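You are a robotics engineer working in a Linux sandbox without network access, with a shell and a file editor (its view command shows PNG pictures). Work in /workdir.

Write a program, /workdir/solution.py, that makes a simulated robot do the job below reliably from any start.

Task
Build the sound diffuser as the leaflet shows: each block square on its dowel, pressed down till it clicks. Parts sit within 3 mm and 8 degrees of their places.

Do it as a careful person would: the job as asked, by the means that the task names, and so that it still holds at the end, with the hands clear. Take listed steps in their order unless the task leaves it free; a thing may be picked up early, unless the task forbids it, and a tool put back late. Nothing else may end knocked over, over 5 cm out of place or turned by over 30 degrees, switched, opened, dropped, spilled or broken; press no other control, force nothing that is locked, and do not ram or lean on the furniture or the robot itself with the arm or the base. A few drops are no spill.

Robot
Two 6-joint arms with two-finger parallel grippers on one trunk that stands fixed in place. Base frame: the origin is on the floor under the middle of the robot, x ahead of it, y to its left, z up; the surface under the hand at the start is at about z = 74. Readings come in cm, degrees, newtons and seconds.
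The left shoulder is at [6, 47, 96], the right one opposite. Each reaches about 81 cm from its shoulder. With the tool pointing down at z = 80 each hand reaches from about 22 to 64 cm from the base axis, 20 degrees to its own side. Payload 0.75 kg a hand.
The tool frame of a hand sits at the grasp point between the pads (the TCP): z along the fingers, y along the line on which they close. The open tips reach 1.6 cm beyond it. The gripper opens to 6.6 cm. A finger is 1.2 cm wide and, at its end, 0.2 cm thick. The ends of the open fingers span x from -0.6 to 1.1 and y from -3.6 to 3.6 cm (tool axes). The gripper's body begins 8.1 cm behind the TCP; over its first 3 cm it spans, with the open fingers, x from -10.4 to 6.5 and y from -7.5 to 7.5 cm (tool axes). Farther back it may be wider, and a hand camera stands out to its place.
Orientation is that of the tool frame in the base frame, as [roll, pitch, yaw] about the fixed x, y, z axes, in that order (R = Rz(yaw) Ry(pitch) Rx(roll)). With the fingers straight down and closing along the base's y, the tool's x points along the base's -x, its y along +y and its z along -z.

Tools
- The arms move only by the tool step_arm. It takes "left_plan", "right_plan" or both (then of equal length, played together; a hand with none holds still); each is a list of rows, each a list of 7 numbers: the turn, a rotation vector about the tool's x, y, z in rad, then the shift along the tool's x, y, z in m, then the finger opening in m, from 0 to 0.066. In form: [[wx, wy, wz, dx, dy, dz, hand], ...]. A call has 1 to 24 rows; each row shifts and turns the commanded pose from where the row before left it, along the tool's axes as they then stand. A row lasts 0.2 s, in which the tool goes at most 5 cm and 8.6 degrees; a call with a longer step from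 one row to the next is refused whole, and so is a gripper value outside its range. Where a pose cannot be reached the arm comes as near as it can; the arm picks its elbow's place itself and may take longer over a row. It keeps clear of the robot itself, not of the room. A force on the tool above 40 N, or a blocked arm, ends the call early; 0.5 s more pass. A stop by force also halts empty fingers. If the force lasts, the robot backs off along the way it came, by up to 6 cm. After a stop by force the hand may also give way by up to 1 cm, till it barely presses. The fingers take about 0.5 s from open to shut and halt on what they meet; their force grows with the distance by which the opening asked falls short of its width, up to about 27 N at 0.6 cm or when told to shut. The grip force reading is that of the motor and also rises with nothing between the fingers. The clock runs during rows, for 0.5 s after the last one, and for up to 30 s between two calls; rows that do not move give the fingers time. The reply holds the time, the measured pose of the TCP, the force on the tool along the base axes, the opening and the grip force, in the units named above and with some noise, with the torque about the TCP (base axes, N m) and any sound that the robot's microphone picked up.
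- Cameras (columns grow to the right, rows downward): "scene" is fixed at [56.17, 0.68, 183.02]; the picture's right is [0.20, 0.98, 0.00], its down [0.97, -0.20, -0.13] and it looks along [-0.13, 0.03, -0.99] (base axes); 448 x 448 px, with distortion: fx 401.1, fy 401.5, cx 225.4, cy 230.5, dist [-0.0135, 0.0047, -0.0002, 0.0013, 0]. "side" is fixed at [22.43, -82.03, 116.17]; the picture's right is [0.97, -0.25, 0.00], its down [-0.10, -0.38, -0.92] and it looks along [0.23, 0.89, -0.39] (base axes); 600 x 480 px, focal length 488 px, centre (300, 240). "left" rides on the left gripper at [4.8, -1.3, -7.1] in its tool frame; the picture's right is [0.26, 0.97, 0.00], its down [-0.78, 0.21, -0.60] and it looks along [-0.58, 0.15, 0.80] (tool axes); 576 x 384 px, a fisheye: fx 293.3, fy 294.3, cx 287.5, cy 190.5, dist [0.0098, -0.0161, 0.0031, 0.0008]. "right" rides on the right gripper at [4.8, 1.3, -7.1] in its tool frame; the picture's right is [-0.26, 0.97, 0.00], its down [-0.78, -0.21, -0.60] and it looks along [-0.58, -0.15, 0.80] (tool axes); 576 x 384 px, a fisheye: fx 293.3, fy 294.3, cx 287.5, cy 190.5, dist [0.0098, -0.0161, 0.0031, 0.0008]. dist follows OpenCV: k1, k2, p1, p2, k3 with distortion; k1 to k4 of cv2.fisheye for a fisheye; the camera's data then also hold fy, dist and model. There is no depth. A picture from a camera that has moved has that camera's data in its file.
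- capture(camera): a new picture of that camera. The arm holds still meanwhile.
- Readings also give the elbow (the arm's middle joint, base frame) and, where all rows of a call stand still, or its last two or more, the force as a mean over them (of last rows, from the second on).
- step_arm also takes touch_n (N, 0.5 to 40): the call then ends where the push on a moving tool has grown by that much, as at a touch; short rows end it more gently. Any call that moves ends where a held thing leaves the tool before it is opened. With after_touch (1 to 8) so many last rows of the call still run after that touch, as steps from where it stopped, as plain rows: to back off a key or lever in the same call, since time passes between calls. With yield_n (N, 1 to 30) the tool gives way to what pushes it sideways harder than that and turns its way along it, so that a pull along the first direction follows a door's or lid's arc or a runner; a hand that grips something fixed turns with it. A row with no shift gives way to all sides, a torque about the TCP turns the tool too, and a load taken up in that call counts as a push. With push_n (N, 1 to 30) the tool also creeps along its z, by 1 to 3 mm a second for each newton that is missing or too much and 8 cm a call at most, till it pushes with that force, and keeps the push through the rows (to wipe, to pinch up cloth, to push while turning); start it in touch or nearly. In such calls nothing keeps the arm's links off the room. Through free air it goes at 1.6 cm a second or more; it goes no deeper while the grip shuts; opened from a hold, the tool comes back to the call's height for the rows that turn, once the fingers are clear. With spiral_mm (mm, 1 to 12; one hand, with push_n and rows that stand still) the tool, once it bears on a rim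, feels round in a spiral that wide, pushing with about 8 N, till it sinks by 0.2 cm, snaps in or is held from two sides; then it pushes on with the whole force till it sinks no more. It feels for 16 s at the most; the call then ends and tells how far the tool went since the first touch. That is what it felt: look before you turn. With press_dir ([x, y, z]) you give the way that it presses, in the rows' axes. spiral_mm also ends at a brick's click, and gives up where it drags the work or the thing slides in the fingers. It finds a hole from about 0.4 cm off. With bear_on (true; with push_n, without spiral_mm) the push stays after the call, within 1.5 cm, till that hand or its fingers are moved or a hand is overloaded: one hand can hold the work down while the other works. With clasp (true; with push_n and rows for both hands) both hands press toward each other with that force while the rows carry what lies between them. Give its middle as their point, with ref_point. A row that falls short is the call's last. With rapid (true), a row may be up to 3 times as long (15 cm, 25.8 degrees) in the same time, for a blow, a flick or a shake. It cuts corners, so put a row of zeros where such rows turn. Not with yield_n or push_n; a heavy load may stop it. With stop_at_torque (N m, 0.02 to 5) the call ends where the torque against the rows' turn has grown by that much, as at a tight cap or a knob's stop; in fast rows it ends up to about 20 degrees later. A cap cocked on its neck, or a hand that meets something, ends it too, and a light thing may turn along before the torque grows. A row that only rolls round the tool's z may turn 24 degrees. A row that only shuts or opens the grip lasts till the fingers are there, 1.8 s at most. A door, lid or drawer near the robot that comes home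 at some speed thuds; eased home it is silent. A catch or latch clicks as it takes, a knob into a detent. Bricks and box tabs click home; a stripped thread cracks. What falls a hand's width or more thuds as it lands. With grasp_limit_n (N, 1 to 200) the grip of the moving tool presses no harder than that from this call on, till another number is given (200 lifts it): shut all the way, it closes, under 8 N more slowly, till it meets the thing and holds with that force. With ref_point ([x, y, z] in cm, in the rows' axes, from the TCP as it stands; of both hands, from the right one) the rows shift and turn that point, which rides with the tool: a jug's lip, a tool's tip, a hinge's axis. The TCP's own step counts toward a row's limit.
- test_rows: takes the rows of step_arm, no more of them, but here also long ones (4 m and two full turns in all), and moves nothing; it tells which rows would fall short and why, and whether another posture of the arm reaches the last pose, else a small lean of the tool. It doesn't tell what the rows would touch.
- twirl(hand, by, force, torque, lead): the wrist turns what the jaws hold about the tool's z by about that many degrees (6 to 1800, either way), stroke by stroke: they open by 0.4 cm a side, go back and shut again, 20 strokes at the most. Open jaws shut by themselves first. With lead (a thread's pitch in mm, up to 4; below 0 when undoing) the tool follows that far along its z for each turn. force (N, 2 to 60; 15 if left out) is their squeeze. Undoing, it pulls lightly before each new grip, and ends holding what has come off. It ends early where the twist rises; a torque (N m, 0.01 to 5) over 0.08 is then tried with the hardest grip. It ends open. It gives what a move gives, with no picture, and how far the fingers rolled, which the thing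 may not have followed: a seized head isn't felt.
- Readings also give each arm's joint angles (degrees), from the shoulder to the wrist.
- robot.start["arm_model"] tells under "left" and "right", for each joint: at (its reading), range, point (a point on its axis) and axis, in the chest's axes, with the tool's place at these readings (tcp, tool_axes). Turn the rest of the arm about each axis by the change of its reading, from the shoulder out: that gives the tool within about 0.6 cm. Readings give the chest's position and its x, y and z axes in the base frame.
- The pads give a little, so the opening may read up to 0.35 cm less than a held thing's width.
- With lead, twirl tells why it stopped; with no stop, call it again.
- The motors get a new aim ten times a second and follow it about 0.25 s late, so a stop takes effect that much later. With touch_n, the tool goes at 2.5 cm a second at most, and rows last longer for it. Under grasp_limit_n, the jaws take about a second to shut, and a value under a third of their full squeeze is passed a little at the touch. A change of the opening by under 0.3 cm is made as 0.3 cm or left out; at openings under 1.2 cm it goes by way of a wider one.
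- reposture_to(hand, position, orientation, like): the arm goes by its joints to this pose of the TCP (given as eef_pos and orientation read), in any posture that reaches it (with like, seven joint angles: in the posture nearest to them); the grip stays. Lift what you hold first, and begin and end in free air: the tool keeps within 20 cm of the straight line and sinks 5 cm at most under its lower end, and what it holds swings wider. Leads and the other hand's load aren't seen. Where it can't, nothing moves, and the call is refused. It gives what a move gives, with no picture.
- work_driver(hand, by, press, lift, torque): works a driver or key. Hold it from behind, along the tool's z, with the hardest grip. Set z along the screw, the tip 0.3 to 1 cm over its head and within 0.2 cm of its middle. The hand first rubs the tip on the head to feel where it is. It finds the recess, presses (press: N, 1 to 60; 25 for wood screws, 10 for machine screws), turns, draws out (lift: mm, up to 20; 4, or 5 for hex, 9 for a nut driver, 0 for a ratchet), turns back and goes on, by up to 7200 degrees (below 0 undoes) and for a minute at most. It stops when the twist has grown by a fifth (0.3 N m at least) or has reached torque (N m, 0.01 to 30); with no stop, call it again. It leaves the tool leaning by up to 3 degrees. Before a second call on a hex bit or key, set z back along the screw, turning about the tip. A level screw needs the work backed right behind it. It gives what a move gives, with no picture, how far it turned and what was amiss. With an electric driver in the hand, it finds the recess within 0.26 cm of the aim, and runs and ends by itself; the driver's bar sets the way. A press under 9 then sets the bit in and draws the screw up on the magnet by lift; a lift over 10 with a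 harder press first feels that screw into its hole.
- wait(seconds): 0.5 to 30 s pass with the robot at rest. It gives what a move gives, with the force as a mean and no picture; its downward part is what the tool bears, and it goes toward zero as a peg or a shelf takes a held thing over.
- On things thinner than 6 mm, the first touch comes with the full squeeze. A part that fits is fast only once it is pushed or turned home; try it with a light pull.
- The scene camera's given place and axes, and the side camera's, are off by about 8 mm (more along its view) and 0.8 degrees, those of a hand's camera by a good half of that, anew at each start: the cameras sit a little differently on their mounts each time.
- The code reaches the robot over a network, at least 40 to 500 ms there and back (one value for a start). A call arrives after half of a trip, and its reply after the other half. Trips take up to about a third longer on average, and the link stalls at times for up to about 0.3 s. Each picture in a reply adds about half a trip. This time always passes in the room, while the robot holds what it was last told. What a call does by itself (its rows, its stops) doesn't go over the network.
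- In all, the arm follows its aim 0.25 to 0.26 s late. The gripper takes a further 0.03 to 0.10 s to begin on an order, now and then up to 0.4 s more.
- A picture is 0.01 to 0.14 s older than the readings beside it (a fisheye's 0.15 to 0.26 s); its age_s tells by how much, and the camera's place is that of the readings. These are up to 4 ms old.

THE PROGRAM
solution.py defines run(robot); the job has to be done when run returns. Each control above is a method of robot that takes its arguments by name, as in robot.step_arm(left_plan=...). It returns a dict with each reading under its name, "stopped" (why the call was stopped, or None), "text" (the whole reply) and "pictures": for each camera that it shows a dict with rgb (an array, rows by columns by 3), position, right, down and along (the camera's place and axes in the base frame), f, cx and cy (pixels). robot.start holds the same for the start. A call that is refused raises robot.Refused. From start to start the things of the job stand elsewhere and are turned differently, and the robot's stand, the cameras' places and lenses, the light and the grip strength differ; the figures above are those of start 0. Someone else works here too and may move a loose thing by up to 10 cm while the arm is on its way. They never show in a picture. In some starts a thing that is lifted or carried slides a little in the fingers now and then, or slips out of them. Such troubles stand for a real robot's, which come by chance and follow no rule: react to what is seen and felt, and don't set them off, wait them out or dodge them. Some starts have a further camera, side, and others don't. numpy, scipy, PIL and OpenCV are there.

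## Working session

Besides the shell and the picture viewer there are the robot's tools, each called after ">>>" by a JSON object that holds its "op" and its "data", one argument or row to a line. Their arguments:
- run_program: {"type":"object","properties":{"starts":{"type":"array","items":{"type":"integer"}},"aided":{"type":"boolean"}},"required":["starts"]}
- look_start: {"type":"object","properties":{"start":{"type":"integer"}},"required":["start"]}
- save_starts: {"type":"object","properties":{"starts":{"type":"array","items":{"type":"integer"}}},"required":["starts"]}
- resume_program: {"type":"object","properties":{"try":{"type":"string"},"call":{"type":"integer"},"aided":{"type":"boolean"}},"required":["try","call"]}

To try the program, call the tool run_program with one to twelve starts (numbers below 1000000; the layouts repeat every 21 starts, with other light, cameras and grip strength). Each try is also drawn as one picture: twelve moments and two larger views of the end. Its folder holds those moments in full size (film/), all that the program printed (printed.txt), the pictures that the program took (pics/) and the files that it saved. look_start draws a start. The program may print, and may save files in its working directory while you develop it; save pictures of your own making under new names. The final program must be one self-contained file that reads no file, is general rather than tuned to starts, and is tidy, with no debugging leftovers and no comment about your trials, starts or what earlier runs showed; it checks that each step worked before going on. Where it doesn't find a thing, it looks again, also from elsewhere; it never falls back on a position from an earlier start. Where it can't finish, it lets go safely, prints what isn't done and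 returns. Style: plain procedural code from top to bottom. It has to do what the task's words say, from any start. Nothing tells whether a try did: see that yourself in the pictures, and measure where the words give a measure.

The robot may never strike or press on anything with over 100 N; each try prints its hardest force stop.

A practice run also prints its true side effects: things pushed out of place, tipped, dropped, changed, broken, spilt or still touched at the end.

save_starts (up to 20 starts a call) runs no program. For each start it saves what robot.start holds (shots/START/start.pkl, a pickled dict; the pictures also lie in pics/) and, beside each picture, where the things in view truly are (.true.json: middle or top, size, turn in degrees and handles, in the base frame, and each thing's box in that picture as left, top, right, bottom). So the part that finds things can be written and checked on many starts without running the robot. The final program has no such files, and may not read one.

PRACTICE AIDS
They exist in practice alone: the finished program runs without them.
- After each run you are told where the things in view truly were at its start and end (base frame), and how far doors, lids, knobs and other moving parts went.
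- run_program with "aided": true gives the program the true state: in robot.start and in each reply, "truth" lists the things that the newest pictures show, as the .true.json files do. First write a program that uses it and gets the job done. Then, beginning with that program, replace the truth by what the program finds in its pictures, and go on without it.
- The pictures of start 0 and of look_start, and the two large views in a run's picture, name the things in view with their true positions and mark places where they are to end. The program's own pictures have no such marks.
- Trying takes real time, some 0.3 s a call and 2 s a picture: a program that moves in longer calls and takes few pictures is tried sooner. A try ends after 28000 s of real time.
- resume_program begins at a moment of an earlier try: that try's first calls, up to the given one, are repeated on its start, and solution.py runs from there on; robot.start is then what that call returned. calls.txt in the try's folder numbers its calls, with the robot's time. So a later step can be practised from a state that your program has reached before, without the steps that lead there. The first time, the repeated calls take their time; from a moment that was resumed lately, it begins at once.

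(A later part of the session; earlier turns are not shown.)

```bash
cd /workdir && cat src/i_job.py
```

```text
# ---------------------------------------------------------------- looking round

def park_pose(world, arm):
    """A place beside the work at which the arm hides least of the table from the scene camera."""
    side, pic = np.sign(arm["shoulder"][1]), world["robot"].start["pictures"]["scene"]
    table = np.stack(np.meshgrid(np.arange(28, 70, 3), np.arange(-36, 48, 3), [TABLE]), -1).reshape(-1, 3)
    poses = [pointing([x, y * side, 105], heading * side * RAD) for x, y, heading in ((26, 50, 0), (19, 27, -57), (16, 68, 64))]
    hidden = []
    for T in poses:
        view = {"pic": pic, "rig": world["scene"]["T"], "mount": np.eye(4), "mask": np.zeros(pic["rgb"].shape[:2], np.uint8)}
        for hull in arm_hulls(arm, inverse(arm, T)):
            hide(view, hull, 3)
        hidden.append(1 - in_sight(view, pixels(view, table)).mean() + 0.03 * len(hidden))
    return poses[np.argmin(hidden)]


def park(world):
    """Take the busy arm out of the way; with a block in its hand it stays over the table."""
    arm = world["busy"]
    if arm and arm["held"]:
        travel(world, arm, pointing([33, 34 * np.sign(arm["shoulder"][1]), TABLE + 22]), 0)
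    elif arm:
        travel(world, arm, arm["park"], 0)
        world["busy"] = None


def employ(world, arm):
    """Only one arm at a time is over the table."""
    if world["busy"] is not arm:
        park(world)
    world["busy"] = arm


def swing(arm, T):
    """A move high over the near part of the table, where nothing stands that tall."""
    follow(arm, paced(arm, [arm["q"], joints_for(arm, T)], 4.0), 1)


def first_survey(world):
    """Find the things, and each arm's and camera's errors, from the scene camera and a tour of each hand."""
    robot, views = world["robot"], []
    for arm in world["arms"]:
        arm["park"] = park_pose(world, arm)
        swing(arm, arm["park"])
    look(world, world["scene"])
    for arm in world["arms"]:
        side, shots = np.sign(arm["shoulder"][1]), []
        for x, y, heading in ((38, 38, -60), (44, 20, -70), (36, 6, -10), (35, 20, 35)):
            swing(arm, pointing([x, y * side, TABLE + 20], heading * side * RAD))
            shots.append((robot.capture(camera=arm["name"])["pictures"][arm["name"]], arm["q"], arm["sense"]))
        arm["mount"] = find_mount([shot[0] for shot in shots], arm["nominal_mount"], WIDE_OPEN)
        for pic, arm["q"], arm["sense"] in shots:
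            arm["way"] = 1.0
            views.append(digest(world, arm, pic)["view"])
        swing(arm, arm["park"])
    world["leaflet"] = find_leaflet(views + [look(world, world["scene"])["view"]])


def look_at(world, points, normals):
    arm, T = choose_viewpoint(world, np.array(points), np.array(normals))
    employ(world, arm)
    travel(world, arm, T)
    return look(world, arm)


def lost(world):
    return [thing for thing in world["things"] if thing["state"] == "lost"]


def seek(world):
    """Look for the lost things: with the scene camera, then with the hands, first where they were last."""
    say('  SEEK', [t['kind'] for t in lost(world)])  #dbg
    park(world)
    look(world, world["scene"])
    table = np.stack(np.meshgrid(np.arange(28, 76, 4), np.arange(-44, 58, 4), [TABLE + 2]), -1).reshape(-1, 3)
    for k in range(8):
        if not lost(world) or not len(table):
            break
        last = [thing["T"][:3, 3] for thing in lost(world) if thing["T"] is not None]
        points = table[np.linalg.norm(table - last[k % len(last)], axis=1) < 13] if last and k < 3 else []
        points = points if len(points) else table
        view = look_at(world, points, np.tile(EZ, (len(points), 1)))["view"]
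        table = table[~in_sight(view, pixels(view, table), 30) | (np.linalg.norm(table - eye_of(view), axis=1) > 38)]
    for thing in lost(world):
        thing["sought"] = True


def make_sure_of_board(world):
    """The bare cell tells which way round the board lies."""
    board = world["board"]
    for _ in range(4):
        if board["state"] == "lost":
            raise Setback("the board is not found")
        if len(on_board(world)) > 1 or board["bare"][0] - board["bare"][1:].max() > 3:
            return
        look_at(world, [apply(board["T"], dowel_foot((r, c)) + EZ) for r in (1, 2) for c in (1, 2)], [EZ] * 4)


def make_sure_of_holes(world, kind):
    """Look at the ends of the loose blocks of a kind till it is clear where their holes are."""
    for _ in range(5):
        unsure = [block for block in loose(world, kind) if block["hole"] * block["sure"] < 0.9]
        if not unsure:
            return
        faces = [end_face(block, end) for block in unsure for end in (-1, 1)]
        faces = [face for face in faces if face[2, 2] > -0.5]
        say('  holes', [(t['T'][:3, 3], t['hole']) for t in unsure])  #dbg
        look_at(world, [face[:3, 3] for face in faces], [face[:3, 2] for face in faces])


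# ---------------------------------------------------------------- taking, turning and seating blocks

# Offsets for further tries where a block stays on top of something: along and across the pads.
NUDGES = 0.13 * np.array([[0, 0], [0, 0], [1, 0], [-1, 0], [0, 1], [0, -1]])


def drawn_back(T, block):
    """The tool pose T, drawn up between its open fingers till their tips clear the block."""
    way = unit(EZ - T[2, 1] * T[:3, 1])
    return shifted(T, way * (max((corners(block) @ way).max() - T[:3, 3] @ way + 1.7, 0) + 1.5))


def pick(world, arm, block, grip, opening, askew=False):
    employ(world, arm)
    arm["opening"], planned = opening, block["T"]
    travel(world, arm, drawn_back(block["T"] @ grip, block))
    for _ in range(3):
        stir(world, [block], 0.25, 4)
        result = look(world, arm)
        moved = gap(planned, block["T"])
        if block["state"] != "loose" or np.linalg.norm(moved[:3]) > 2.5 or np.linalg.norm(moved[3:]) > 0.4:
            raise Setback("the %s block is not as it was" % block["kind"])
        miss = gap(true_pose(arm), drawn_back(block["T"] @ grip, block))
        say('    hover miss', deg(miss), 'moved', deg(moved), block['number'] in result['right'])  #dbg
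        if np.linalg.norm(miss[:2]) < 0.5 and np.linalg.norm(miss[3:]) < 4 * RAD:
            break
        glide(arm, drawn_back(block["T"] @ grip, block), 1.0, 1)
    glide(arm, block["T"] @ grip, 1.0)
    if gap(true_pose(arm), block["T"] @ grip)[2] < -0.7:
        world["failed"].append(block["T"] @ grip)
        raise Setback("the fingers met something")
    say('    grip miss', deg(gap(true_pose(arm), block['T'] @ grip)), arm['force'])  #dbg
    set_fingers(arm, SHUT)
    send(arm, [arm["aim"]])
    if not SIDE - 0.55 < arm["width"] < SIDE + (1.8 if askew else 0.35):
        world["failed"].append(block["T"] @ grip)
        raise Setback("the fingers did not close on the block")
    block.update(state="held", hold=inv(true_pose(arm)) @ block["T"], seen=True, askew=askew)
    arm["held"] = block
    glide(arm, raised(true_pose(arm), 3.0), 1.0, 1)
    look_with_block(world, arm)


def look_with_block(world, arm):
    before = arm["held"]["hold"]  #dbg
    result = look(world, arm)
    say('    hold change', deg(gap(before, arm['held']['hold'])), arm['held']['seen'], result['view']['held'][:3], 'width', arm['width'])  #dbg
    if arm["width"] < SIDE - 0.7:
        raise Setback("the block has slipped out")
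    return result


def held_pose(arm):
    return true_pose(arm) @ arm["held"]["hold"]


def bring(arm, T, pace=0.7, rest=0, learn=True):
    glide(arm, T @ inv(arm["held"]["hold"]), pace, rest, learn)


def let_go(arm):
    block, arm["held"] = arm["held"], None
    set_fingers(arm, WIDE_OPEN if block["askew"] else OPEN)
    glide(arm, drawn_back(true_pose(arm), block), 1.0, 1, False)


def set_down(world, arm, T):
    block = arm["held"]
    travel(world, arm, raised(T, 2.0) @ inv(block["hold"]))
    look_with_block(world, arm)
    if clearances([heights(world, 0.2)], T, outline(dict(block, T=np.eye(4))))[0] < -0.7:
        raise Setback("the place is not free any more")
    bring(arm, raised(T, 0.5))
    bring(arm, raised(T, -0.05), 0.4, 0, False)
    say('    set down miss', deg(gap(held_pose(arm), T)), arm['force'])  #dbg
    put(world, block, shifted(T, (held_pose(arm) - T)[:3, 3] * [1, 1, 0]), on_level(0.8, 15) if block["askew"] else on_level(0.3, 4))
    block.update(level=True, sure=True)
    let_go(arm)
    look(world, arm)


def foot_miss(arm, seat):
    """From the seat to where the held block's lower end is."""
    foot = -EZ * arm["held"]["half"][2]
    return apply(held_pose(arm), foot) - apply(seat, foot)


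def sink(arm, seat, aside, height):
    """Lower the held block's foot to this height over its seat in small steps; tells whether nothing held it up."""
    start, droops = foot_miss(arm, seat)[2], [arm["droop"]]
    for z in np.linspace(start, height, int(abs(start - height) / 0.32) + 2)[1:]:
        droops.append(arm["droop"])
        bring(arm, shifted(seat, aside + z * EZ))
        if foot_miss(arm, seat)[2] > z + 0.42:
            arm["droop"] = droops[-2]
            bring(arm, shifted(seat, aside + z * EZ), learn=False)
        if foot_miss(arm, seat)[2] > z + 0.42:
            return False
    return True


def look_at_seat(world, arm, cell):
    before = seat_pose(world["board"], cell)
    look_with_block(world, arm)
    if world["board"]["state"] == "lost" or np.linalg.norm(gap(before, seat_pose(world["board"], cell))[:3]) > 2:
        raise Setback("the board has moved")


def line_up(world, arm, cell, yaw, aside, level):
    """Hold the block just over a level, at an offset from its seat, as exactly as the camera and the joints allow."""
    for looks in range(3):
        seat = seat_pose(world["board"], cell, yaw)
        if looks or foot_miss(arm, seat)[2] > level + 2:
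            bring(arm, shifted(seat, aside + EZ * (level + (1.1 if level == DOWEL_HEIGHT else 1.5))), 0.7, 1)
        if foot_miss(arm, seat)[2] > level + 0.8:
            sink(arm, seat, aside, level + 0.65)
        read = foot_miss(arm, seat) - aside  #dbg
        look_at_seat(world, arm, cell)
        miss = foot_miss(arm, seat_pose(world["board"], cell, yaw)) - aside
        say('    line up', level, aside * 10, 'read', read * 10, 'seen', miss * 10, 'turn', deg(gap(held_pose(arm), seat))[3:], arm['force'])  #dbg
        if arm["held"]["seen"] and np.linalg.norm(miss[:2]) < 0.16 + 0.04 * looks:
            return
    if not arm["held"]["seen"]:
        raise Setback("the held block cannot be made out")


def lower_onto_dowel(world, arm, cell, yaw):
    """Take the block down past each neighbour's top and onto the dowel; tells whether it went."""
    round_it = neighbours(world, cell)
    stalls = {level: 0 for level in [DOWEL_HEIGHT] + [length for _, length in round_it]}
    for _ in range(16):
        ahead = [level for level in stalls if level < foot_miss(arm, seat_pose(world["board"], cell, yaw))[2] + 0.25]
        if not ahead or stalls[max(ahead)] == len(NUDGES):
            return not ahead
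        level = max(ahead)
        away = sum((np.r_[step, 0] * (0.14 if length == level else 0.07) / np.abs(step).sum() ** 2
                    for step, length in round_it if length >= level > DOWEL_HEIGHT), np.zeros(3))
        across = true_pose(arm)[:3, 1] * [1, 1, 0]
        aside = -world["board"]["T"][:3, :3] @ away.clip(-0.15, 0.15) + NUDGES[stalls[level]] @ [np.cross(EZ, across), across]
        line_up(world, arm, cell, yaw, aside, level)
        seat = seat_pose(world["board"], cell, yaw)
        passed = sink(arm, seat, aside, level - 0.7)
        say('    level', level, 'foot', foot_miss(arm, seat) * 10, arm['force'], passed, stalls[level])  #dbg
        for newtons in (6, 9) if level == DOWEL_HEIGHT and not passed else ():
            if foot_miss(arm, seat)[2] > level - 0.35:
                bear_down(arm, newtons)
                say('    coax', newtons, foot_miss(arm, seat) * 10, arm['force'])  #dbg
        if foot_miss(arm, seat)[2] > level - 0.35:
            stalls[level] += 1
            bring(arm, shifted(seat, foot_miss(arm, seat) + 1.0 * EZ), 0.7, 1, False)
    return False


def press(arm, forces):
    """Press straight down, harder and harder, till there is a click."""
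    for newtons in forces:
        if arm["clicks"]:
            break
        bear_down(arm, newtons)
        say('    press', newtons, 'z %.2f' % true_pose(arm)[2, 3], arm['force'], arm['clicks'])  #dbg
    ease_off(arm)


def seat_block(world, arm, cell, T):
    block, board = arm["held"], world["board"]
    yaw = np.round(rotvec(board["T"][:3, :3].T @ T[:3, :3])[2] / (np.pi / 2)) * np.pi / 2
    entry = entry_height(world, cell)
    travel(world, arm, raised(T, entry) @ inv(block["hold"]))
    look_at_seat(world, arm, cell)
    bring(arm, raised(seat_pose(board, cell, yaw), entry), 0.7, 1)
    arm["clicks"] = 0
    went_on = lower_onto_dowel(world, arm, cell, yaw)
    if went_on:
        bring(arm, raised(seat_pose(board, cell, yaw), -0.1), 0.4, 0, False)
        press(arm, (8, 14, 20))
    if went_on and not arm["clicks"]:
        send(arm, [arm["aim"]])
        look_at_seat(world, arm, cell)
        went_on = foot_miss(arm, seat_pose(board, cell, yaw))[2] < 0.9
        say('    no click', foot_miss(arm, seat_pose(board, cell, yaw)) * 10)  #dbg
    if not went_on:
        world["failed"].append(T @ inv(block["hold"]))
        raise Setback("the block does not go onto its dowel")
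    put_on_board(world, block, cell, seat_pose(board, cell, yaw))
    block["home"] = arm["clicks"] > 0
    let_go(arm)
    stir(world, on_board(world), 0.1, 0.7)
    look(world, arm)


def press_home(world, block):
    """Press a block that is on its dowel down with the shut fingertips."""
    top = apply(block["T"], EZ * block["half"][2])
    heading, tilt, roll = np.meshgrid(np.arange(24) * np.pi / 12, np.arange(0, 56, 9) * RAD, [0, np.pi])
    T = pointing(top, heading.ravel(), tilt.ravel(), roll.ravel())
    tips = np.array([[FINGER[0][0, 0], 0, TIP[2]], [FINGER[0][1, 0], 0, TIP[2]]])
    T[:, :3, 3] -= T[:, :3, :3] @ tips.mean(0) - np.outer(abs(T[:, 2, 0]) * (tips[0, 0] - tips[1, 0]) / 2, EZ)
    maps = [heights(world, 0.15, block), heights(world, 1.0, block)]
    cost = np.array([pose_costs(world, arm, T, maps, 2.0, 0.5, 0.0) + 0.2 * (arm is not world["busy"]) for arm in world["arms"]])
    if not np.isfinite(cost.min()):
        raise Setback("no way to press the block")
    hand, k = np.unravel_index(cost.argmin(), cost.shape)
    arm, touch = world["arms"][hand], inv(block["T"]) @ T[k]
    employ(world, arm)
    arm["opening"] = OPEN
    travel(world, arm, raised(T[k], 2.2))
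    look(world, arm)
    if block["state"] != "seated":
        raise Setback("the board has moved")
    set_fingers(arm, 0.0)
    glide(arm, raised(block["T"] @ touch, 1.2), 0.7)
    glide(arm, raised(block["T"] @ touch, -0.1), 0.4, 0, False)
    arm["clicks"], block["pressed"] = 0, block["pressed"] + 1
    try:
        press(arm, (12, 20, 26, 31, 35))
    finally:
        block["home"] = arm["clicks"] > 0
    glide(arm, raised(true_pose(arm), 2.5), 1.0, 0, False)
    set_fingers(arm, OPEN)


# ---------------------------------------------------------------- the job

def next_cell(world, kind=None):
    """The leaflet's order, lowest blocks first; among equals the cell that is hardest to reach."""
    taken = [thing["cell"] for thing in world["things"]]
    free = [cell for cell in CELLS if cell not in taken and kind in (None, PLAN[cell[0]][cell[1]])]
    return min(free, default=None, key=lambda cell: (
        LENGTH[PLAN[cell[0]][cell[1]]],
        -min(np.linalg.norm(seat_pose(world["board"], cell)[:3, 3] - arm["shoulder"]) for arm in world["arms"])))


def loose(world, kind=None):
    return [t for t in known(world) if not t["cell"] and t["kind"] in ((kind,) if kind else LENGTH)]


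def note_fallen_onto_dowels(world):
    """A block that slipped right over its dowel only needs pressing."""
    for block in loose(world):
        cell = min(CELLS, key=lambda cell: np.linalg.norm(gap(seat_pose(world["board"], cell), block["T"])[:2]))
        seat = seat_pose(world["board"], cell)
        off = abs(gap(seat, named_like(block["T"], seat)))
        if PLAN[cell[0]][cell[1]] == block["kind"] and (off < [0.35, 0.35, 0.7, 0.1, 0.1, 0.1]).all() \
                and cell not in [thing["cell"] for thing in world["things"]]:
            put_on_board(world, block, cell, seat)


def fetch(world, blocks):
    """Take up that one of these blocks of a kind which gets to its cell most easily; tells whether one can be taken."""
    cell = next_cell(world, blocks[0]["kind"])
    clear = [block for block in blocks if block["hole"] >= 0.5]
    for leeway in (0.0, 1.0) if clear else ():
        plan = make_plan(world, cell, leeway)
        (cost, arm, grip), block = min(((choose_grip(world, plan, b, leeway), b) for b in clear), key=lambda e: e[0][0])
        say('  FETCH', cell, block['kind'], block['T'][:3, 3], block['T'][:3, 2], 'cost %.1f' % cost, arm['name'], 'grip', grip[:3, 3], grip[:3, 2], grip[:3, 0], 'clock', DBG.get('clock'))  #dbg
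        if np.isfinite(cost):
            pick(world, arm, block, grip, OPEN - 0.7 * leeway)
            return True
    for block in blocks:
        cost, arm, grip = choose_askew_grip(world, block)
        say('  HAUL', block['T'][:3, 3], block['T'][:3, 2], 'cost %.1f' % cost, arm['name'], 'grip', grip[:3, 3], grip[:3, 2], grip[:3, 1])  #dbg
        if np.isfinite(cost):
            pick(world, arm, block, grip, WIDE_OPEN, True)
            return True
    return False


def take_next(world):
    """Take a block that has fallen on or against something, else one for the next cell."""
    cell, board = next_cell(world), world["board"]
    kind, site = PLAN[cell[0]][cell[1]], dict(board, half=board["half"] + [0.5, 0.5, 15])
    make_sure_of_holes(world, kind)
    for block in sorted(loose(world), key=lambda block: -block["T"][2, 3]):
        if (not block["level"] and block["kind"] == kind or collides(block, [site])) and fetch(world, [block]):
            return
    if not loose(world, kind) or not fetch(world, loose(world, kind)):
        for thing in lost(world):
            thing["sought"] = False
        raise Setback("no %s block can be taken" % kind)


def next_step(world):
    """Do the next piece of the job; tells whether any was left."""
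    arm = holder(world)
    if arm and world["board"]["state"] != "lost":
        cell = next_cell(world, arm["held"]["kind"])
        T, is_seat = choose_station(world, arm, cell, cell == next_cell(world))
        if is_seat:
            seat_block(world, arm, cell, T)
        else:
            set_down(world, arm, T)
        return True
    look(world, world["scene"])
    if any(not thing["sought"] for thing in lost(world)) or world["board"]["state"] == "lost":
        seek(world)
    make_sure_of_board(world)
    if arm:
        return True
    note_fallen_onto_dowels(world)
    unclicked = [block for block in on_board(world)[1:] if not block["home"] and block["pressed"] < 2]
    if unclicked:
        press_home(world, unclicked[0])
    elif next_cell(world):
        take_next(world)
    return bool(unclicked or next_cell(world))


def recover(world):
    """After a setback: note a lost block, free the fingers and draw the hand up."""
    arm = world["busy"]
    if arm is None:
        return
    if not arm["in_step"]:
        get_in_step(arm)
    if arm["held"] and arm["width"] < SIDE - 0.7:
        arm["held"].update(state="lost", T=frame(None, np.r_[true_pose(arm)[:2, 3], TABLE + 2]), hole=0.0, sought=False)
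        arm["held"], world["views"] = None, []
    if not arm["held"]:
        set_fingers(arm, OPEN)
    maps, here = [heights(world, 1.0)], true_pose(arm)
    lifts = np.arange(0.0, 13.0)
    poses = raised(here, lifts)
    usable = room(arm, joints_for(arm, poses, arm["q"])) > -3
    clear = clearances(maps, poses, carried_points(arm))[0] > 1.5
    lift = lifts[usable & clear][0] if (usable & clear).any() else lifts[usable].max(initial=0)
    if lift:
        glide(arm, raised(here, lift), 1.0, 0, False)


def put_away(world):
    arm = holder(world)
    if arm:
        set_down(world, arm, choose_station(world, arm, next_cell(world, arm["held"]["kind"]), False)[0])
    park(world)
    return True


def attempt(step, world):
    """A step's result; None after a setback, from which the arm then recovers."""
    for action in (step, recover, recover):
        try:
            result = action(world)
            return result if action is step else None
        except (Setback, world["robot"].Refused) as trouble:
            say('SETBACK', trouble, DBG.get('clock'))  #dbg
            DBG['setbacks'] = DBG.get('setbacks', 0) + 1  #dbg
    return None


def blocks_home(world):
    return [thing["cell"] for thing in world["things"] if thing["home"]]


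def run(robot):
    world = make_world(robot)
    DBG['world'] = world  #dbg
    first_survey(world)
    fruitless = 0
    while fruitless < 20:
        before = len(blocks_home(world))
        if attempt(next_step, world) is False:
            break
        fruitless = 0 if len(blocks_home(world)) > before else fruitless + 1
    for _ in range(3):
        if attempt(put_away, world):
            break
    look(world, world["scene"])  #dbg
    for cell in CELLS:
        if cell not in blocks_home(world):
            print("not done: the %s block in row %d, column %d" % (PLAN[cell[0]][cell[1]], cell[0] + 1, cell[1] + 1))
    print("home", len(blocks_home(world)), "setbacks", DBG.get('setbacks'), "clock", DBG["clock"], "looks", DBG.get("n"))  #dbg
```

```bash
cd /workdir && cat dbg.py && cat dev.py && cat ev.py && cat t24.py && cat t23.py && cat sub.py
```

```text
import pickle, time, os
np.set_printoptions(precision=2,suppress=True,linewidth=250,legacy='1.25')
DBG={'out':None,'log':[],'t0':time.time(),'n':0}
def say(*a):
    if DBG['out'] is None: DBG['out']=open('out.txt','w')
    print(' '.join(str(x) for x in a).replace('array',''),file=DBG['out']);DBG['out'].flush()
def dump(**k):
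    with open('log.pkl','ab') as f: pickle.dump(k,f)
def deg(g): return np.r_[g[:3]*10,g[3:]/RAD].round(1)
def report(world,source,result):
    view=result['view'];n=DBG['n'];DBG['n']+=1;s=1.5
    im=cv2.resize(view['pic']['rgb'][...,::-1],None,fx=s,fy=s,interpolation=cv2.INTER_CUBIC)
    for k in cv2.findContours(view['mask'],cv2.RETR_LIST,cv2.CHAIN_APPROX_NONE)[0]: cv2.polylines(im,[np.int32((k+.5)*s)],True,(255,120,0),1)
    for e,col in ((view.get('edges'),(0,255,0)),(view.get('held',[None]*4)[3],(255,255,0))):
        if e:
            for uv,g,ok in zip(*e): cv2.circle(im,tuple(np.int32(((uv+.5)*s-.5)*16)),18,col if ok else (0,0,255),-1,cv2.LINE_AA,4)
    cv2.putText(im,str(n),(5,20),0,.7,(255,255,255),2);cv2.imwrite('k%03d.jpg'%n,im,[1,85])
    t=view.get('tally');msg=''
    if t: msg='sup %d/%d'%(t[1][:,1].sum(),t[1][:,0].sum())
    say('      [%d] %s known %d right %d vague %s wrong %s %s'%(n,source['name'],len(known(world)),len(result['right']),result['vague'],result['wrong'],msg))
    cp=lambda d:{k:v for k,v in d.items() if k!='robot'}
    dump(what='look',n=n,source=source['name'],rig=view['rig'],mount=view['mount'],truth=DBG.get('truth'),things=[cp(t) for t in world['things']],arm=cp(source),leaflet=world['leaflet'])
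def snapshot(world,source=None,pic=None,what='before'):
    import zlib
    w={k:v for k,v in world.items() if k not in('robot','ground','arms','busy','views')}
    w['arms']=[{k:v for k,v in a.items() if k!='robot'} for a in world['arms']]
    w['ground']=zlib.compress(np.int8(world['ground']*30).tobytes(),1);w['busy']=world['busy'] and world['busy']['name'];w['nviews']=len(world['views'])
    dump(what=what,n=DBG['n'],world=w,source=source and source['name'],pic=pic and {k:v for k,v in pic.items() if k!='rgb'},clock=DBG.get('clock'))
import pickle, json, glob, numpy as np, cv2
from mont import mont
def load_src(G):
    G.setdefault('DBG',{});G.setdefault('say',lambda *a:None);G.setdefault('report',lambda *a:None);G.setdefault('snapshot',lambda *a,**k:None);G.setdefault('dump',lambda **k:None);G.setdefault('deg',lambda g:np.r_[g[:3]*10,np.degrees(g[3:])].round(1))
    for f in sorted(glob.glob('/workdir/src/*.py')):
        exec(compile(open(f).read(),f,'exec'),G)
def shot(i):
    s=pickle.load(open('/workdir/shots/%d/start.pkl'%i,'rb'))
    T={}
    for c in s['pictures']:
        for t in json.load(open('/workdir/shots/%d/pics/000_%s.true.json'%(i,c)))['things']:
            T[(t['name'],tuple(t['centre']))]=t
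    return s,list(T.values())
def truth_pose(t):
    from scipy.spatial.transform import Rotation as R
    T=np.eye(4);T[:3,3]=t['centre']
    if t['tilt']>45:
        T[:3,:3]=R.from_euler('ZY',[t['yaw'],t['tilt']],degrees=True).as_matrix()
    else:
        T[:3,:3]=R.from_euler('z',t['yaw'],degrees=True).as_matrix()
    return T
np.set_printoptions(precision=2,suppress=True,linewidth=160)
def draw(view,scale=2,G=None):
    im=cv2.resize(view['pic']['rgb'][...,::-1],None,fx=scale,fy=scale,interpolation=cv2.INTER_CUBIC)
    c,_=cv2.findContours(view['mask'],cv2.RETR_LIST,cv2.CHAIN_APPROX_NONE)
    for k in c: cv2.polylines(im,[np.int32((k+.5)*scale)],True,(255,120,0),1)
    if 'edges' in view:
        for uv,g,ok in zip(*view['edges']):
            cv2.circle(im,tuple(np.int32(((uv+.5)*scale-.5)*16)),16,(0,255,0) if ok else (0,0,255),-1,cv2.LINE_AA,4)
    return im
KC=np.array([[60,60,60],[0,140,200],[200,255,255],[0,60,255],[200,200,0],[200,0,160]])
def kinds_img(view): return (view['kinds']@KC).astype(np.uint8)
def truth_bodies(T,G):
    B=[]
    for t in T:
        k=t['name'].split()[0]
        if k=='diffuser':
            R=G['rz'](np.radians(t['yaw']+90.));B.insert(0,G['make_board'](G['frame'](R,np.array(t['centre'])+R@[-1.2,0,0])))
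        else:
            P=truth_pose(t)
            if k=='cream' and abs(P[2,3]-75.2)<.11: P[2,3]=75.25
            B.append(G['make_block'](k,P))
    return B
def read_log(folder):
    L=[]
    with open(folder+'/log.pkl','rb') as f:
        while True:
            try: L.append(pickle.load(f))
            except EOFError: return L
def all_truth(L):
    T={}
    for l in L:
        for t in (l.get('truth') or l.get('start',{}).get('truth',[])): T[(t['name'],tuple(np.round(np.array(t['centre'])/2)))]=t
    return list(T.values())
def run_pics(folder): return sorted([f for f in glob.glob(folder+'/pics/*.png') if '/000_' not in f],key=lambda f:int(f.split('/')[-1].split('_')[0]))
def load_pic(f):
    p=json.load(open(f[:-4]+'.json'));p['rgb']=cv2.imread(f)[...,::-1].copy();return p
class Fake:
    def __init__(s,folder): s.start={'pictures':{c:load_pic(folder+'/pics/000_%s.png'%c) for c in('scene','left','right')}}
def restore(folder,n,L=None):
    "world, source, pic as they were before look n"
    import zlib,copy
    e=copy.deepcopy([l for l in (L or read_log(folder)) if l['what']=='before' and l['n']==n][0]);w=e['world']
    w['ground']=np.frombuffer(zlib.decompress(w['ground']),np.int8).reshape(328,608)/30.;w['robot']=Fake(folder)
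    by={a['name']:a for a in w['arms']};w['busy']=by.get(w['busy']);by['scene']=w['scene'];w['views']=[];w.setdefault('failed',[])
    return w,by[e['source']],dict(e['pic'],rgb=cv2.imread(run_pics(folder)[n])[...,::-1].copy())
from dev import *
import sys,os,re,collections
load_src(globals())
for F in sys.argv[1:]:
    out=open(F+'/out.txt').read() if os.path.exists(F+'/out.txt') else ''
    pr=open(F+'/printed.txt').read().strip().split('\n') if os.path.exists(F+'/printed.txt') else ['']
    msg=''
    if os.path.exists(F+'/log.pkl'):
        L=[l for l in read_log(F) if l['what']=='look' and l['truth']]
        if L:
            B=truth_bodies(L[-1]['truth'],globals());n=0;worst=np.zeros(3)
            if B and B[0]['kind']=='board':
                for c in CELLS:
                    S=seat_pose(B[0],c)
                    for b in B[1:]:
                        d=b['T'][:3,3]-S[:3,3]
                        if b['kind']==PLAN[c[0]][c[1]] and np.linalg.norm(d)<1.6:
                            n+=1;worst=np.maximum(worst,[np.hypot(*d[:2])*10,abs(d[2])*10,abs(wrap(np.arctan2(b['T'][1,0],b['T'][0,0])-np.arctan2(S[1,0],S[0,0]),np.pi/2))/RAD])
                B0=truth_bodies(L[0]['truth'],globals())
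                msg='true %d worst %s board moved %s'%(n,worst.round(1),deg(gap(B0[0]['T'],B[0]['T']))[[0,1,5]])
    sb=collections.Counter(re.sub(r' [\d.]+$','',l[8:])[:60] for l in out.split('\n') if l.startswith('SETBACK'))
    print(F[5:],'|',pr[-1][:100],'|',msg,'| slips',out.count('left the tool'),'hauls',out.count('HAUL'),'seeks',out.count('SEEK'),'noclick',out.count('no click'))
    if sb: print('      ',dict(sb))
# show overlay + kinds for looks: folder n n n ...
from dev import *
import sys
load_src(globals())
F=sys.argv[1];L=read_log(F);ims=[]
for n in map(int,sys.argv[2:]):
    w,src,pic=restore(F,n,L);view,_=open_view(w,src,pic);print(n,src['name'],src['grey'])
    ims+= [cv2.resize(cv2.imread(F+'/k%03d.jpg'%n),pic['rgb'].shape[1::-1]),kinds_img(view)]
mont(ims,2,1.0,'v/a.png')
# planner-only simulation on all layouts
from dev import *
import sys,time
load_src(globals())
def layout(i):
    if i<20: return shot(i)
    L=read_log('runs/011_start41');return [l for l in L if 'start' in l][0]['start'],all_truth(L)
class R: pass
for i in map(int,sys.argv[1:]):
    s,T=layout(i);r=R();r.start=s;w=make_world(r);B=truth_bodies(T,globals());t0=time.time()
    if len(B)!=16: print('only',len(B))
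    for b in B:
        c=[t for t in w['things'] if t['kind']==b['kind'] and t['state']=='lost']
        if c: put(w,c[0],b['T'],0);c[0]['hole']=2
    for a in w['arms']: a['park']=pointing([26,50*np.sign(a['shoulder'][1]),105])
    pic=s['pictures']['scene'];v=make_view(pic,w['scene']['T'],np.eye(4),table_tone(pic,w['scene']['T']));w['leaflet']=find_leaflet([v])
    w['ground'][:]=-3;w['ground'][(GRID[...,0]>26)&(GRID[...,1]>-42)&(GRID[...,1]<52)]=3
    for b in B: cv2.fillConvexPoly(w['ground'],footprint(b,2.5),3)
    msg='';steps=0
    while next_cell(w) and steps<60:
        steps+=1;cell=next_cell(w);kind=PLAN[cell[0]][cell[1]];blocks=[t for t in known(w) if t['kind']==kind and not t['cell']];askew=False
        if not blocks: msg+=' NOBLOCK';break
        for lee in (0.,1.):
            plan=make_plan(w,cell,lee)
            (cost,arm,grip),b=min(((choose_grip(w,plan,b,lee),b) for b in blocks),key=lambda e:e[0][0])
            if np.isfinite(cost): break
        else:
            for b in blocks:
                cost,arm,grip=choose_askew_grip(w,b);askew=True
                if np.isfinite(cost): break
            else: msg+=' STUCK %s %s onward %.1f'%(cell,[(b['T'][:3,3],b['T'][:3,2]) for b in blocks],plan['onward'].min());break
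            msg+=' <haul %s %.1f cant %.0f>'%(b['T'][:2,3],cost,np.degrees(np.arcsin((b['T']@grip)[2,1])))
        b.update(state='held',hold=inv(grip),askew=askew);arm['held']=b
        try: T_,seat=choose_station(w,arm,cell)
        except Setback: msg+=' NOPLACE';break
        arm['held']=None
        if seat: put_on_board(w,b,cell,T_);msg+=' %s%s%.0f'%(kind[0],'!'*int(lee),np.degrees(np.arccos(-(T_@grip)[2,2])))
        else: put(w,b,T_,0);msg+=' .'+'!'*int(lee)
    print(i,'leaflet',w['leaflet']['foot'][:2,3],'steps',steps,'%.0fs'%(time.time()-t0),msg,flush=True)
def sub(path, old, new, count=1):
    path='/workdir/src/'+path
    s=open(path).read()
    assert s.count(old)>=1, (path, old[:60])
    assert count!=1 or s.count(old)==1, (path, 'many', old[:60])
    open(path,'w').write(s.replace(old,new))
def swap(path, first, nxt, new):
    "replace from the line starting with first up to (not including) nxt"
    path='/workdir/src/'+path
    s=open(path).read();a=s.index(first);b=s.index(nxt,a+1) if nxt else len(s)
    open(path,'w').write(s[:a]+new+s[b:])
```

```bash
cd /workdir && python3 ev.py runs/017_* 2>&1 | cut -c1-260 | head -60; grep -n "DROP\|SETBACK\|HAUL\|FETCH\|SEEK" runs/017_start121/out.txt | cut -c1-220 | head -80
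```

```text
017_start121 | home 3 setbacks 25 clock 339.6 looks 60 | true 3 worst [0.6 0.5 0. ] board moved [-1.  -4.2  1. ] | slips 0 hauls 1 seeks 2 noclick 0
       {'injected drop': 3, 'no place for the held block': 22}
017_start122 | home 15 setbacks 10 clock 1382.6 looks 247 | true 15 worst [1.2 0.5 1. ] board moved [ 2.  -1.6 -2. ] | slips 0 hauls 4 seeks 7 noclick 1
       {'injected drop': 7, 'the fingers met something': 1, 'the teal block is not as it was': 1, 'no free way for the left arm': 1}
017_start123 | home 0 setbacks 6 clock 533.9 looks 89 | true 0 worst [0. 0. 0.] board moved [0. 0. 0.] | slips 0 hauls 9 seeks 4 noclick 0
       {'injected drop': 4, 'the fingers met something': 1, 'no place to look from': 1}
017_start124 | home 3 setbacks 22 clock 2079.2 looks 252 | true 3 worst [0.7 0.5 0. ] board moved [ 1.   3.2 -1. ] | slips 0 hauls 1 seeks 21 noclick 0
       {'injected drop': 2, 'no cream block can be taken': 19, 'no place to look from': 1}
017_start125 | home 15 setbacks 7 clock 1554.3 looks 246 | true 15 worst [1.1 0.5 1. ] board moved [ 0.  -6.2  1. ] | slips 0 hauls 3 seeks 6 noclick 0
       {'injected drop': 7}
017_start126 | home 15 setbacks 10 clock 1796.8 looks 261 | true 15 worst [1.3 0.5 1. ] board moved [-2.  3.  0.] | slips 0 hauls 4 seeks 7 noclick 0
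       {'injected drop': 8, 'no free way for the left arm': 1, 'the fingers met something': 1}
017_start127 | home 0 setbacks 19 clock 259.9 looks 39 | true 1 worst [0.3 1.5 1. ] board moved [ 2.  -1.8 -1. ] | slips 0 hauls 0 seeks 1 noclick 0
       {'injected drop': 3, 'the held block cannot be made out': 2, 'no free way for the right arm': 14}
017_start128 | home 0 setbacks 7 clock 721.9 looks 97 | true 0 worst [0. 0. 0.] board moved [-4.  0.  0.] | slips 0 hauls 5 seeks 6 noclick 0
       {'injected drop': 5, "a pose is out of the left arm's reach": 1, 'the board has moved': 1}
30:  FETCH (0, 1) cream [32.36 18.99 75.25] [-0. -0.  1.] cost 3.3 left grip [-0.   -0.01  0.87] [ 0.    0.41 -0.91] [-0.   -0.91 -0.41] clock 55.2
58:  FETCH (3, 2) cream [28.46  2.44 75.25] [-0.  0.  1.] cost 3.0 left grip [0.35 0.   0.8 ] [ 0.  0. -1.] [-1.  0. -0.] clock 89.4
96:  FETCH (2, 3) cream [ 40.4  -28.49  75.25] [-0.  0.  1.] cost 3.0 right grip [0.35 0.   0.8 ] [ 0.  0. -1.] [-1.  0. -0.] clock 135.0
107:DROP cream row 9 of 22 [ 39.78 -13.16  81.94] 155.1
108:SETBACK injected drop 158.0
111:  SEEK ['cream']
118:  FETCH (2, 3) cream [ 37.38 -12.59  75.25] [-0.  0.  1.] cost 3.0 right grip [0.   0.35 0.8 ] [ 0.  0. -1.] [-0. -1. -0.] clock 172.2
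129:DROP cream row 3 of 9 [41.09 -9.7  81.75] 192.7
130:SETBACK injected drop 195.6
134:  SEEK ['cream']
144:  FETCH (2, 3) cream [ 40.95 -12.26  75.25] [-0. -0. -1.] cost 15.7 right grip [ 0.75 -0.   -0.45] [-0.57  0.    0.82] [-0.82  0.   -0.57] clock 218.9
165:  FETCH (2, 3) cream [ 39.18 -26.82  76.  ] [-0.82  0.57  0.  ] cost 10.3 right grip [ 0.8  -0.    0.55] [-1.  0.  0.] [-0.  0. -1.] clock 252.3
175:DROP cream row 21 of 23 [ 39.16 -33.72  78.16] 268.8
176:SETBACK injected drop 271.5
189:  FETCH (2, 3) cream [ 38.19 -11.99  76.  ] [-0.74  0.67  0.  ] cost 8.2 right grip [ 0.32 -0.    0.81] [-0.71  0.   -0.71] [ 0.71 -0.   -0.71] clock 282.5
224:  FETCH (3, 0) cream [ 46.08 -16.45  75.25] [ 0. -0. -1.] cost inf left grip [0.35 0.   0.8 ] [ 0.  0. -1.] [-1.  0. -0.] clock 326.0
225:  FETCH (3, 0) cream [ 46.08 -16.45  75.25] [ 0. -0. -1.] cost inf left grip [0.35 0.   0.8 ] [ 0.  0. -1.] [-1.  0. -0.] clock 326.0
226:  HAUL [ 46.08 -16.45  75.25] [ 0. -0. -1.] cost 0.0 right grip [-0.    0.35 -1.2 ] [0. 0. 1.] [1. 0. 0.]
235:SETBACK no place for the held block 337.2
238:SETBACK no place for the held block 339.6
241:SETBACK no place for the held block 339.6
244:SETBACK no place for the held block 339.6
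247:SETBACK no place for the held block 339.6
250:SETBACK no place for the held block 339.6
253:SETBACK no place for the held block 339.6
256:SETBACK no place for the held block 339.6
259:SETBACK no place for the held block 339.6
262:SETBACK no place for the held block 339.6
265:SETBACK no place for the held block 339.6
268:SETBACK no place for the held block 339.6
271:SETBACK no place for the held block 339.6
274:SETBACK no place for the held block 339.6
277:SETBACK no place for the held block 339.6
280:SETBACK no place for the held block 339.6
283:SETBACK no place for the held block 339.6
286:SETBACK no place for the held block 339.6
289:SETBACK no place for the held block 339.6
292:SETBACK no place for the held block 339.6
295:SETBACK no place for the held block 339.6
298:SETBACK no place for the held block 339.6
```

```bash
cd /workdir && sed -n 186,238p runs/017_start121/out.txt | cut -c1-240; python3 t24.py runs/017_start121 55 56 57 58
```

```text
    set down miss [-0.9  0.3 -0.5  0.   0.4  0. ] [0.5 1.2 3.8]
      [46] right known 16 right 6 vague [] wrong [] sup 326/332
      [47] scene known 16 right 12 vague [] wrong [] sup 255/268
  FETCH (2, 3) cream [ 38.19 -11.99  76.  ] [-0.74  0.67  0.  ] cost 8.2 right grip [ 0.32 -0.    0.81] [-0.71  0.   -0.71] [ 0.71 -0.   -0.71] clock 282.5
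      travel right [ 37.58 -11.44  81.2 ] k 2 len 16 risk 0.2 fault 0.00 goal [ 65.32  45.88  79.7  -46.57  77.39 -54.58]
      [48] right known 16 right 8 vague [] wrong [] sup 415/452
    hover miss [-1.5  1.   1.3  0.3 -0.1 -0.4] moved [-0.   0.1  0.  -0.  -0.  -0.1] True
    grip miss [-0.   0.2  0.1  0.2  0.2 -0. ] [-2.  -5.8  2.2]
        held 0.0 3 77.0 77.0 1421.0 0.0
      [49] right known 15 right 6 vague [] wrong [] sup 321/356
    hold change [ 0.6 -1.1  0.2  0.1  0.4 -0.4] True ((77.0, 77.0), 1421.0, 0.0) width 3.92
    station 0 [41.47 -4.44 76.45] cost 4.2 seat [ inf  inf  inf 4.21]
      travel right [41.44 -4.71 81.18] k 2 len 36 risk 0.5 fault 0.00 goal [  39.27   39.36   93.69   66.68   38.13 -107.06]
        held 0.0 3 76.0 76.0 1410.0 7.0
      [50] right known 15 right 4 vague [] wrong [] sup 176/202
    hold change [-0.3 -0.   0.5  0.2 -0.6  0. ] True ((76.0, 76.0), 1410.0, 7.0) width 3.92
        held 0.0 3 77.0 71.0 1413.0 5.0
      [51] right known 15 right 5 vague [] wrong [] sup 164/209
    hold change [-0.1  0.1  0.1  0.  -0.1 -0. ] True ((77.0, 71.0), 1413.0, 5.0) width 3.92
    line up 2.5 [ 0.35 -0.35  0.  ] read [ 1.32 -0.14 32.23] seen [ 1.47 -0.69 31.88] turn [-0.1  0.1  0.3] [-1.6 -2.   1.2]
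        held 0.0 3 77.0 73.0 1410.0 9.0
      [52] right known 15 right 5 vague [0] wrong [] sup 164/212
    hold change [-0.   0.  -0.  -0.1 -0.1 -0. ] True ((77.0, 73.0), 1410.0, 9.0) width 3.92
    line up 2.5 [ 0.35 -0.35  0.  ] read [ 0.19 -0.17 31.16] seen [ 1.59 -1.   31.39] turn [-0.1 -0.   0. ] [-4.5 -3.3  2. ]
    level 2.5 foot [-1.26 -0.69 17.29] [-3.8 -2.3  1.8] True 0
        held 0.0 3 77.0 76.0 1418.0 9.0
      [53] right known 15 right 5 vague [0, 9] wrong [] sup 151/202
    hold change [ 0.2  0.1 -0.3 -0.   0.   0. ] True ((77.0, 76.0), 1418.0, 9.0) width 3.92
    line up 1.3 [0. 0. 0.] read [-1.26 -0.69 17.29] seen [-1.06 -1.79 17.1 ] turn [ 0.1 -0.4 -0.2] [-3.8 -2.3  1.8]
        held 0.0 3 77.0 70.0 1417.0 9.0
      [54] right known 15 right 5 vague [0] wrong [] sup 157/209
    hold change [-0.1  0.2  0.1  0.2 -0.   0.1] True ((77.0, 70.0), 1417.0, 9.0) width 3.92
    line up 1.3 [0. 0. 0.] read [ 0.77  1.66 22.78] seen [ 1.2   0.71 22.59] turn [-0.3  0.3  0.4] [-1.3 -1.   1.9]
    level 1.3 foot [-0.11 -0.17  5.36] [-1.6  0.5  1.8] True 0
      ['heard: snap']
    press 8 z 77.43 [ 1.6  3.3 12.1] 1
      [55] right known 16 right 8 vague [0] wrong [] sup 374/460
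      [56] scene known 16 right 12 vague [] wrong [] sup 239/249
  FETCH (3, 0) cream [ 46.08 -16.45  75.25] [ 0. -0. -1.] cost inf left grip [0.35 0.   0.8 ] [ 0.  0. -1.] [-1.  0. -0.] clock 326.0
  FETCH (3, 0) cream [ 46.08 -16.45  75.25] [ 0. -0. -1.] cost inf left grip [0.35 0.   0.8 ] [ 0.  0. -1.] [-1.  0. -0.] clock 326.0
  HAUL [ 46.08 -16.45  75.25] [ 0. -0. -1.] cost 0.0 right grip [-0.    0.35 -1.2 ] [0. 0. 1.] [1. 0. 0.]
      travel right [ 46.32 -16.19  79.7 ] k 2 len 30 risk 0.5 fault 0.00 goal [ 38.35  42.75  76.12  -2.95  62.61 -10.2 ]
      [57] right known 16 right 6 vague [] wrong [] sup 335/354
    hover miss [ 2.6  1.4  1.8  0.4 -0.4 -0.3] moved [-0.4 -0.3  0.   0.  -0.  -0.1] True
    grip miss [-0.3  0.3 -0.2  0.2 -0.2  0.4] [-4.1 -3.3  1.3]
      [58] right known 15 right 3 vague [0] wrong [] sup 160/176
    hold change [0. 0. 0. 0. 0. 0.] False (0, 0, 0) width 3.93
    station 0 [37.15  7.88 76.45] cost inf seat [inf inf inf inf]
    station 0 [37.15  7.88 76.45] cost inf seat [inf inf inf inf]
SETBACK no place for the held block 337.2
    station 0 [37.15  7.88 76.45] cost inf seat [inf inf inf inf]
    station 0 [37.15  7.88 76.45] cost inf seat [inf inf inf inf]
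SETBACK no place for the held block 339.6
55 right [ 4.96  0.09 -0.15]
56 scene [ 5.02  0.08 -0.16]
57 right [ 4.96  0.09 -0.15]
58 right [ 4.96  0.09 -0.15]
```

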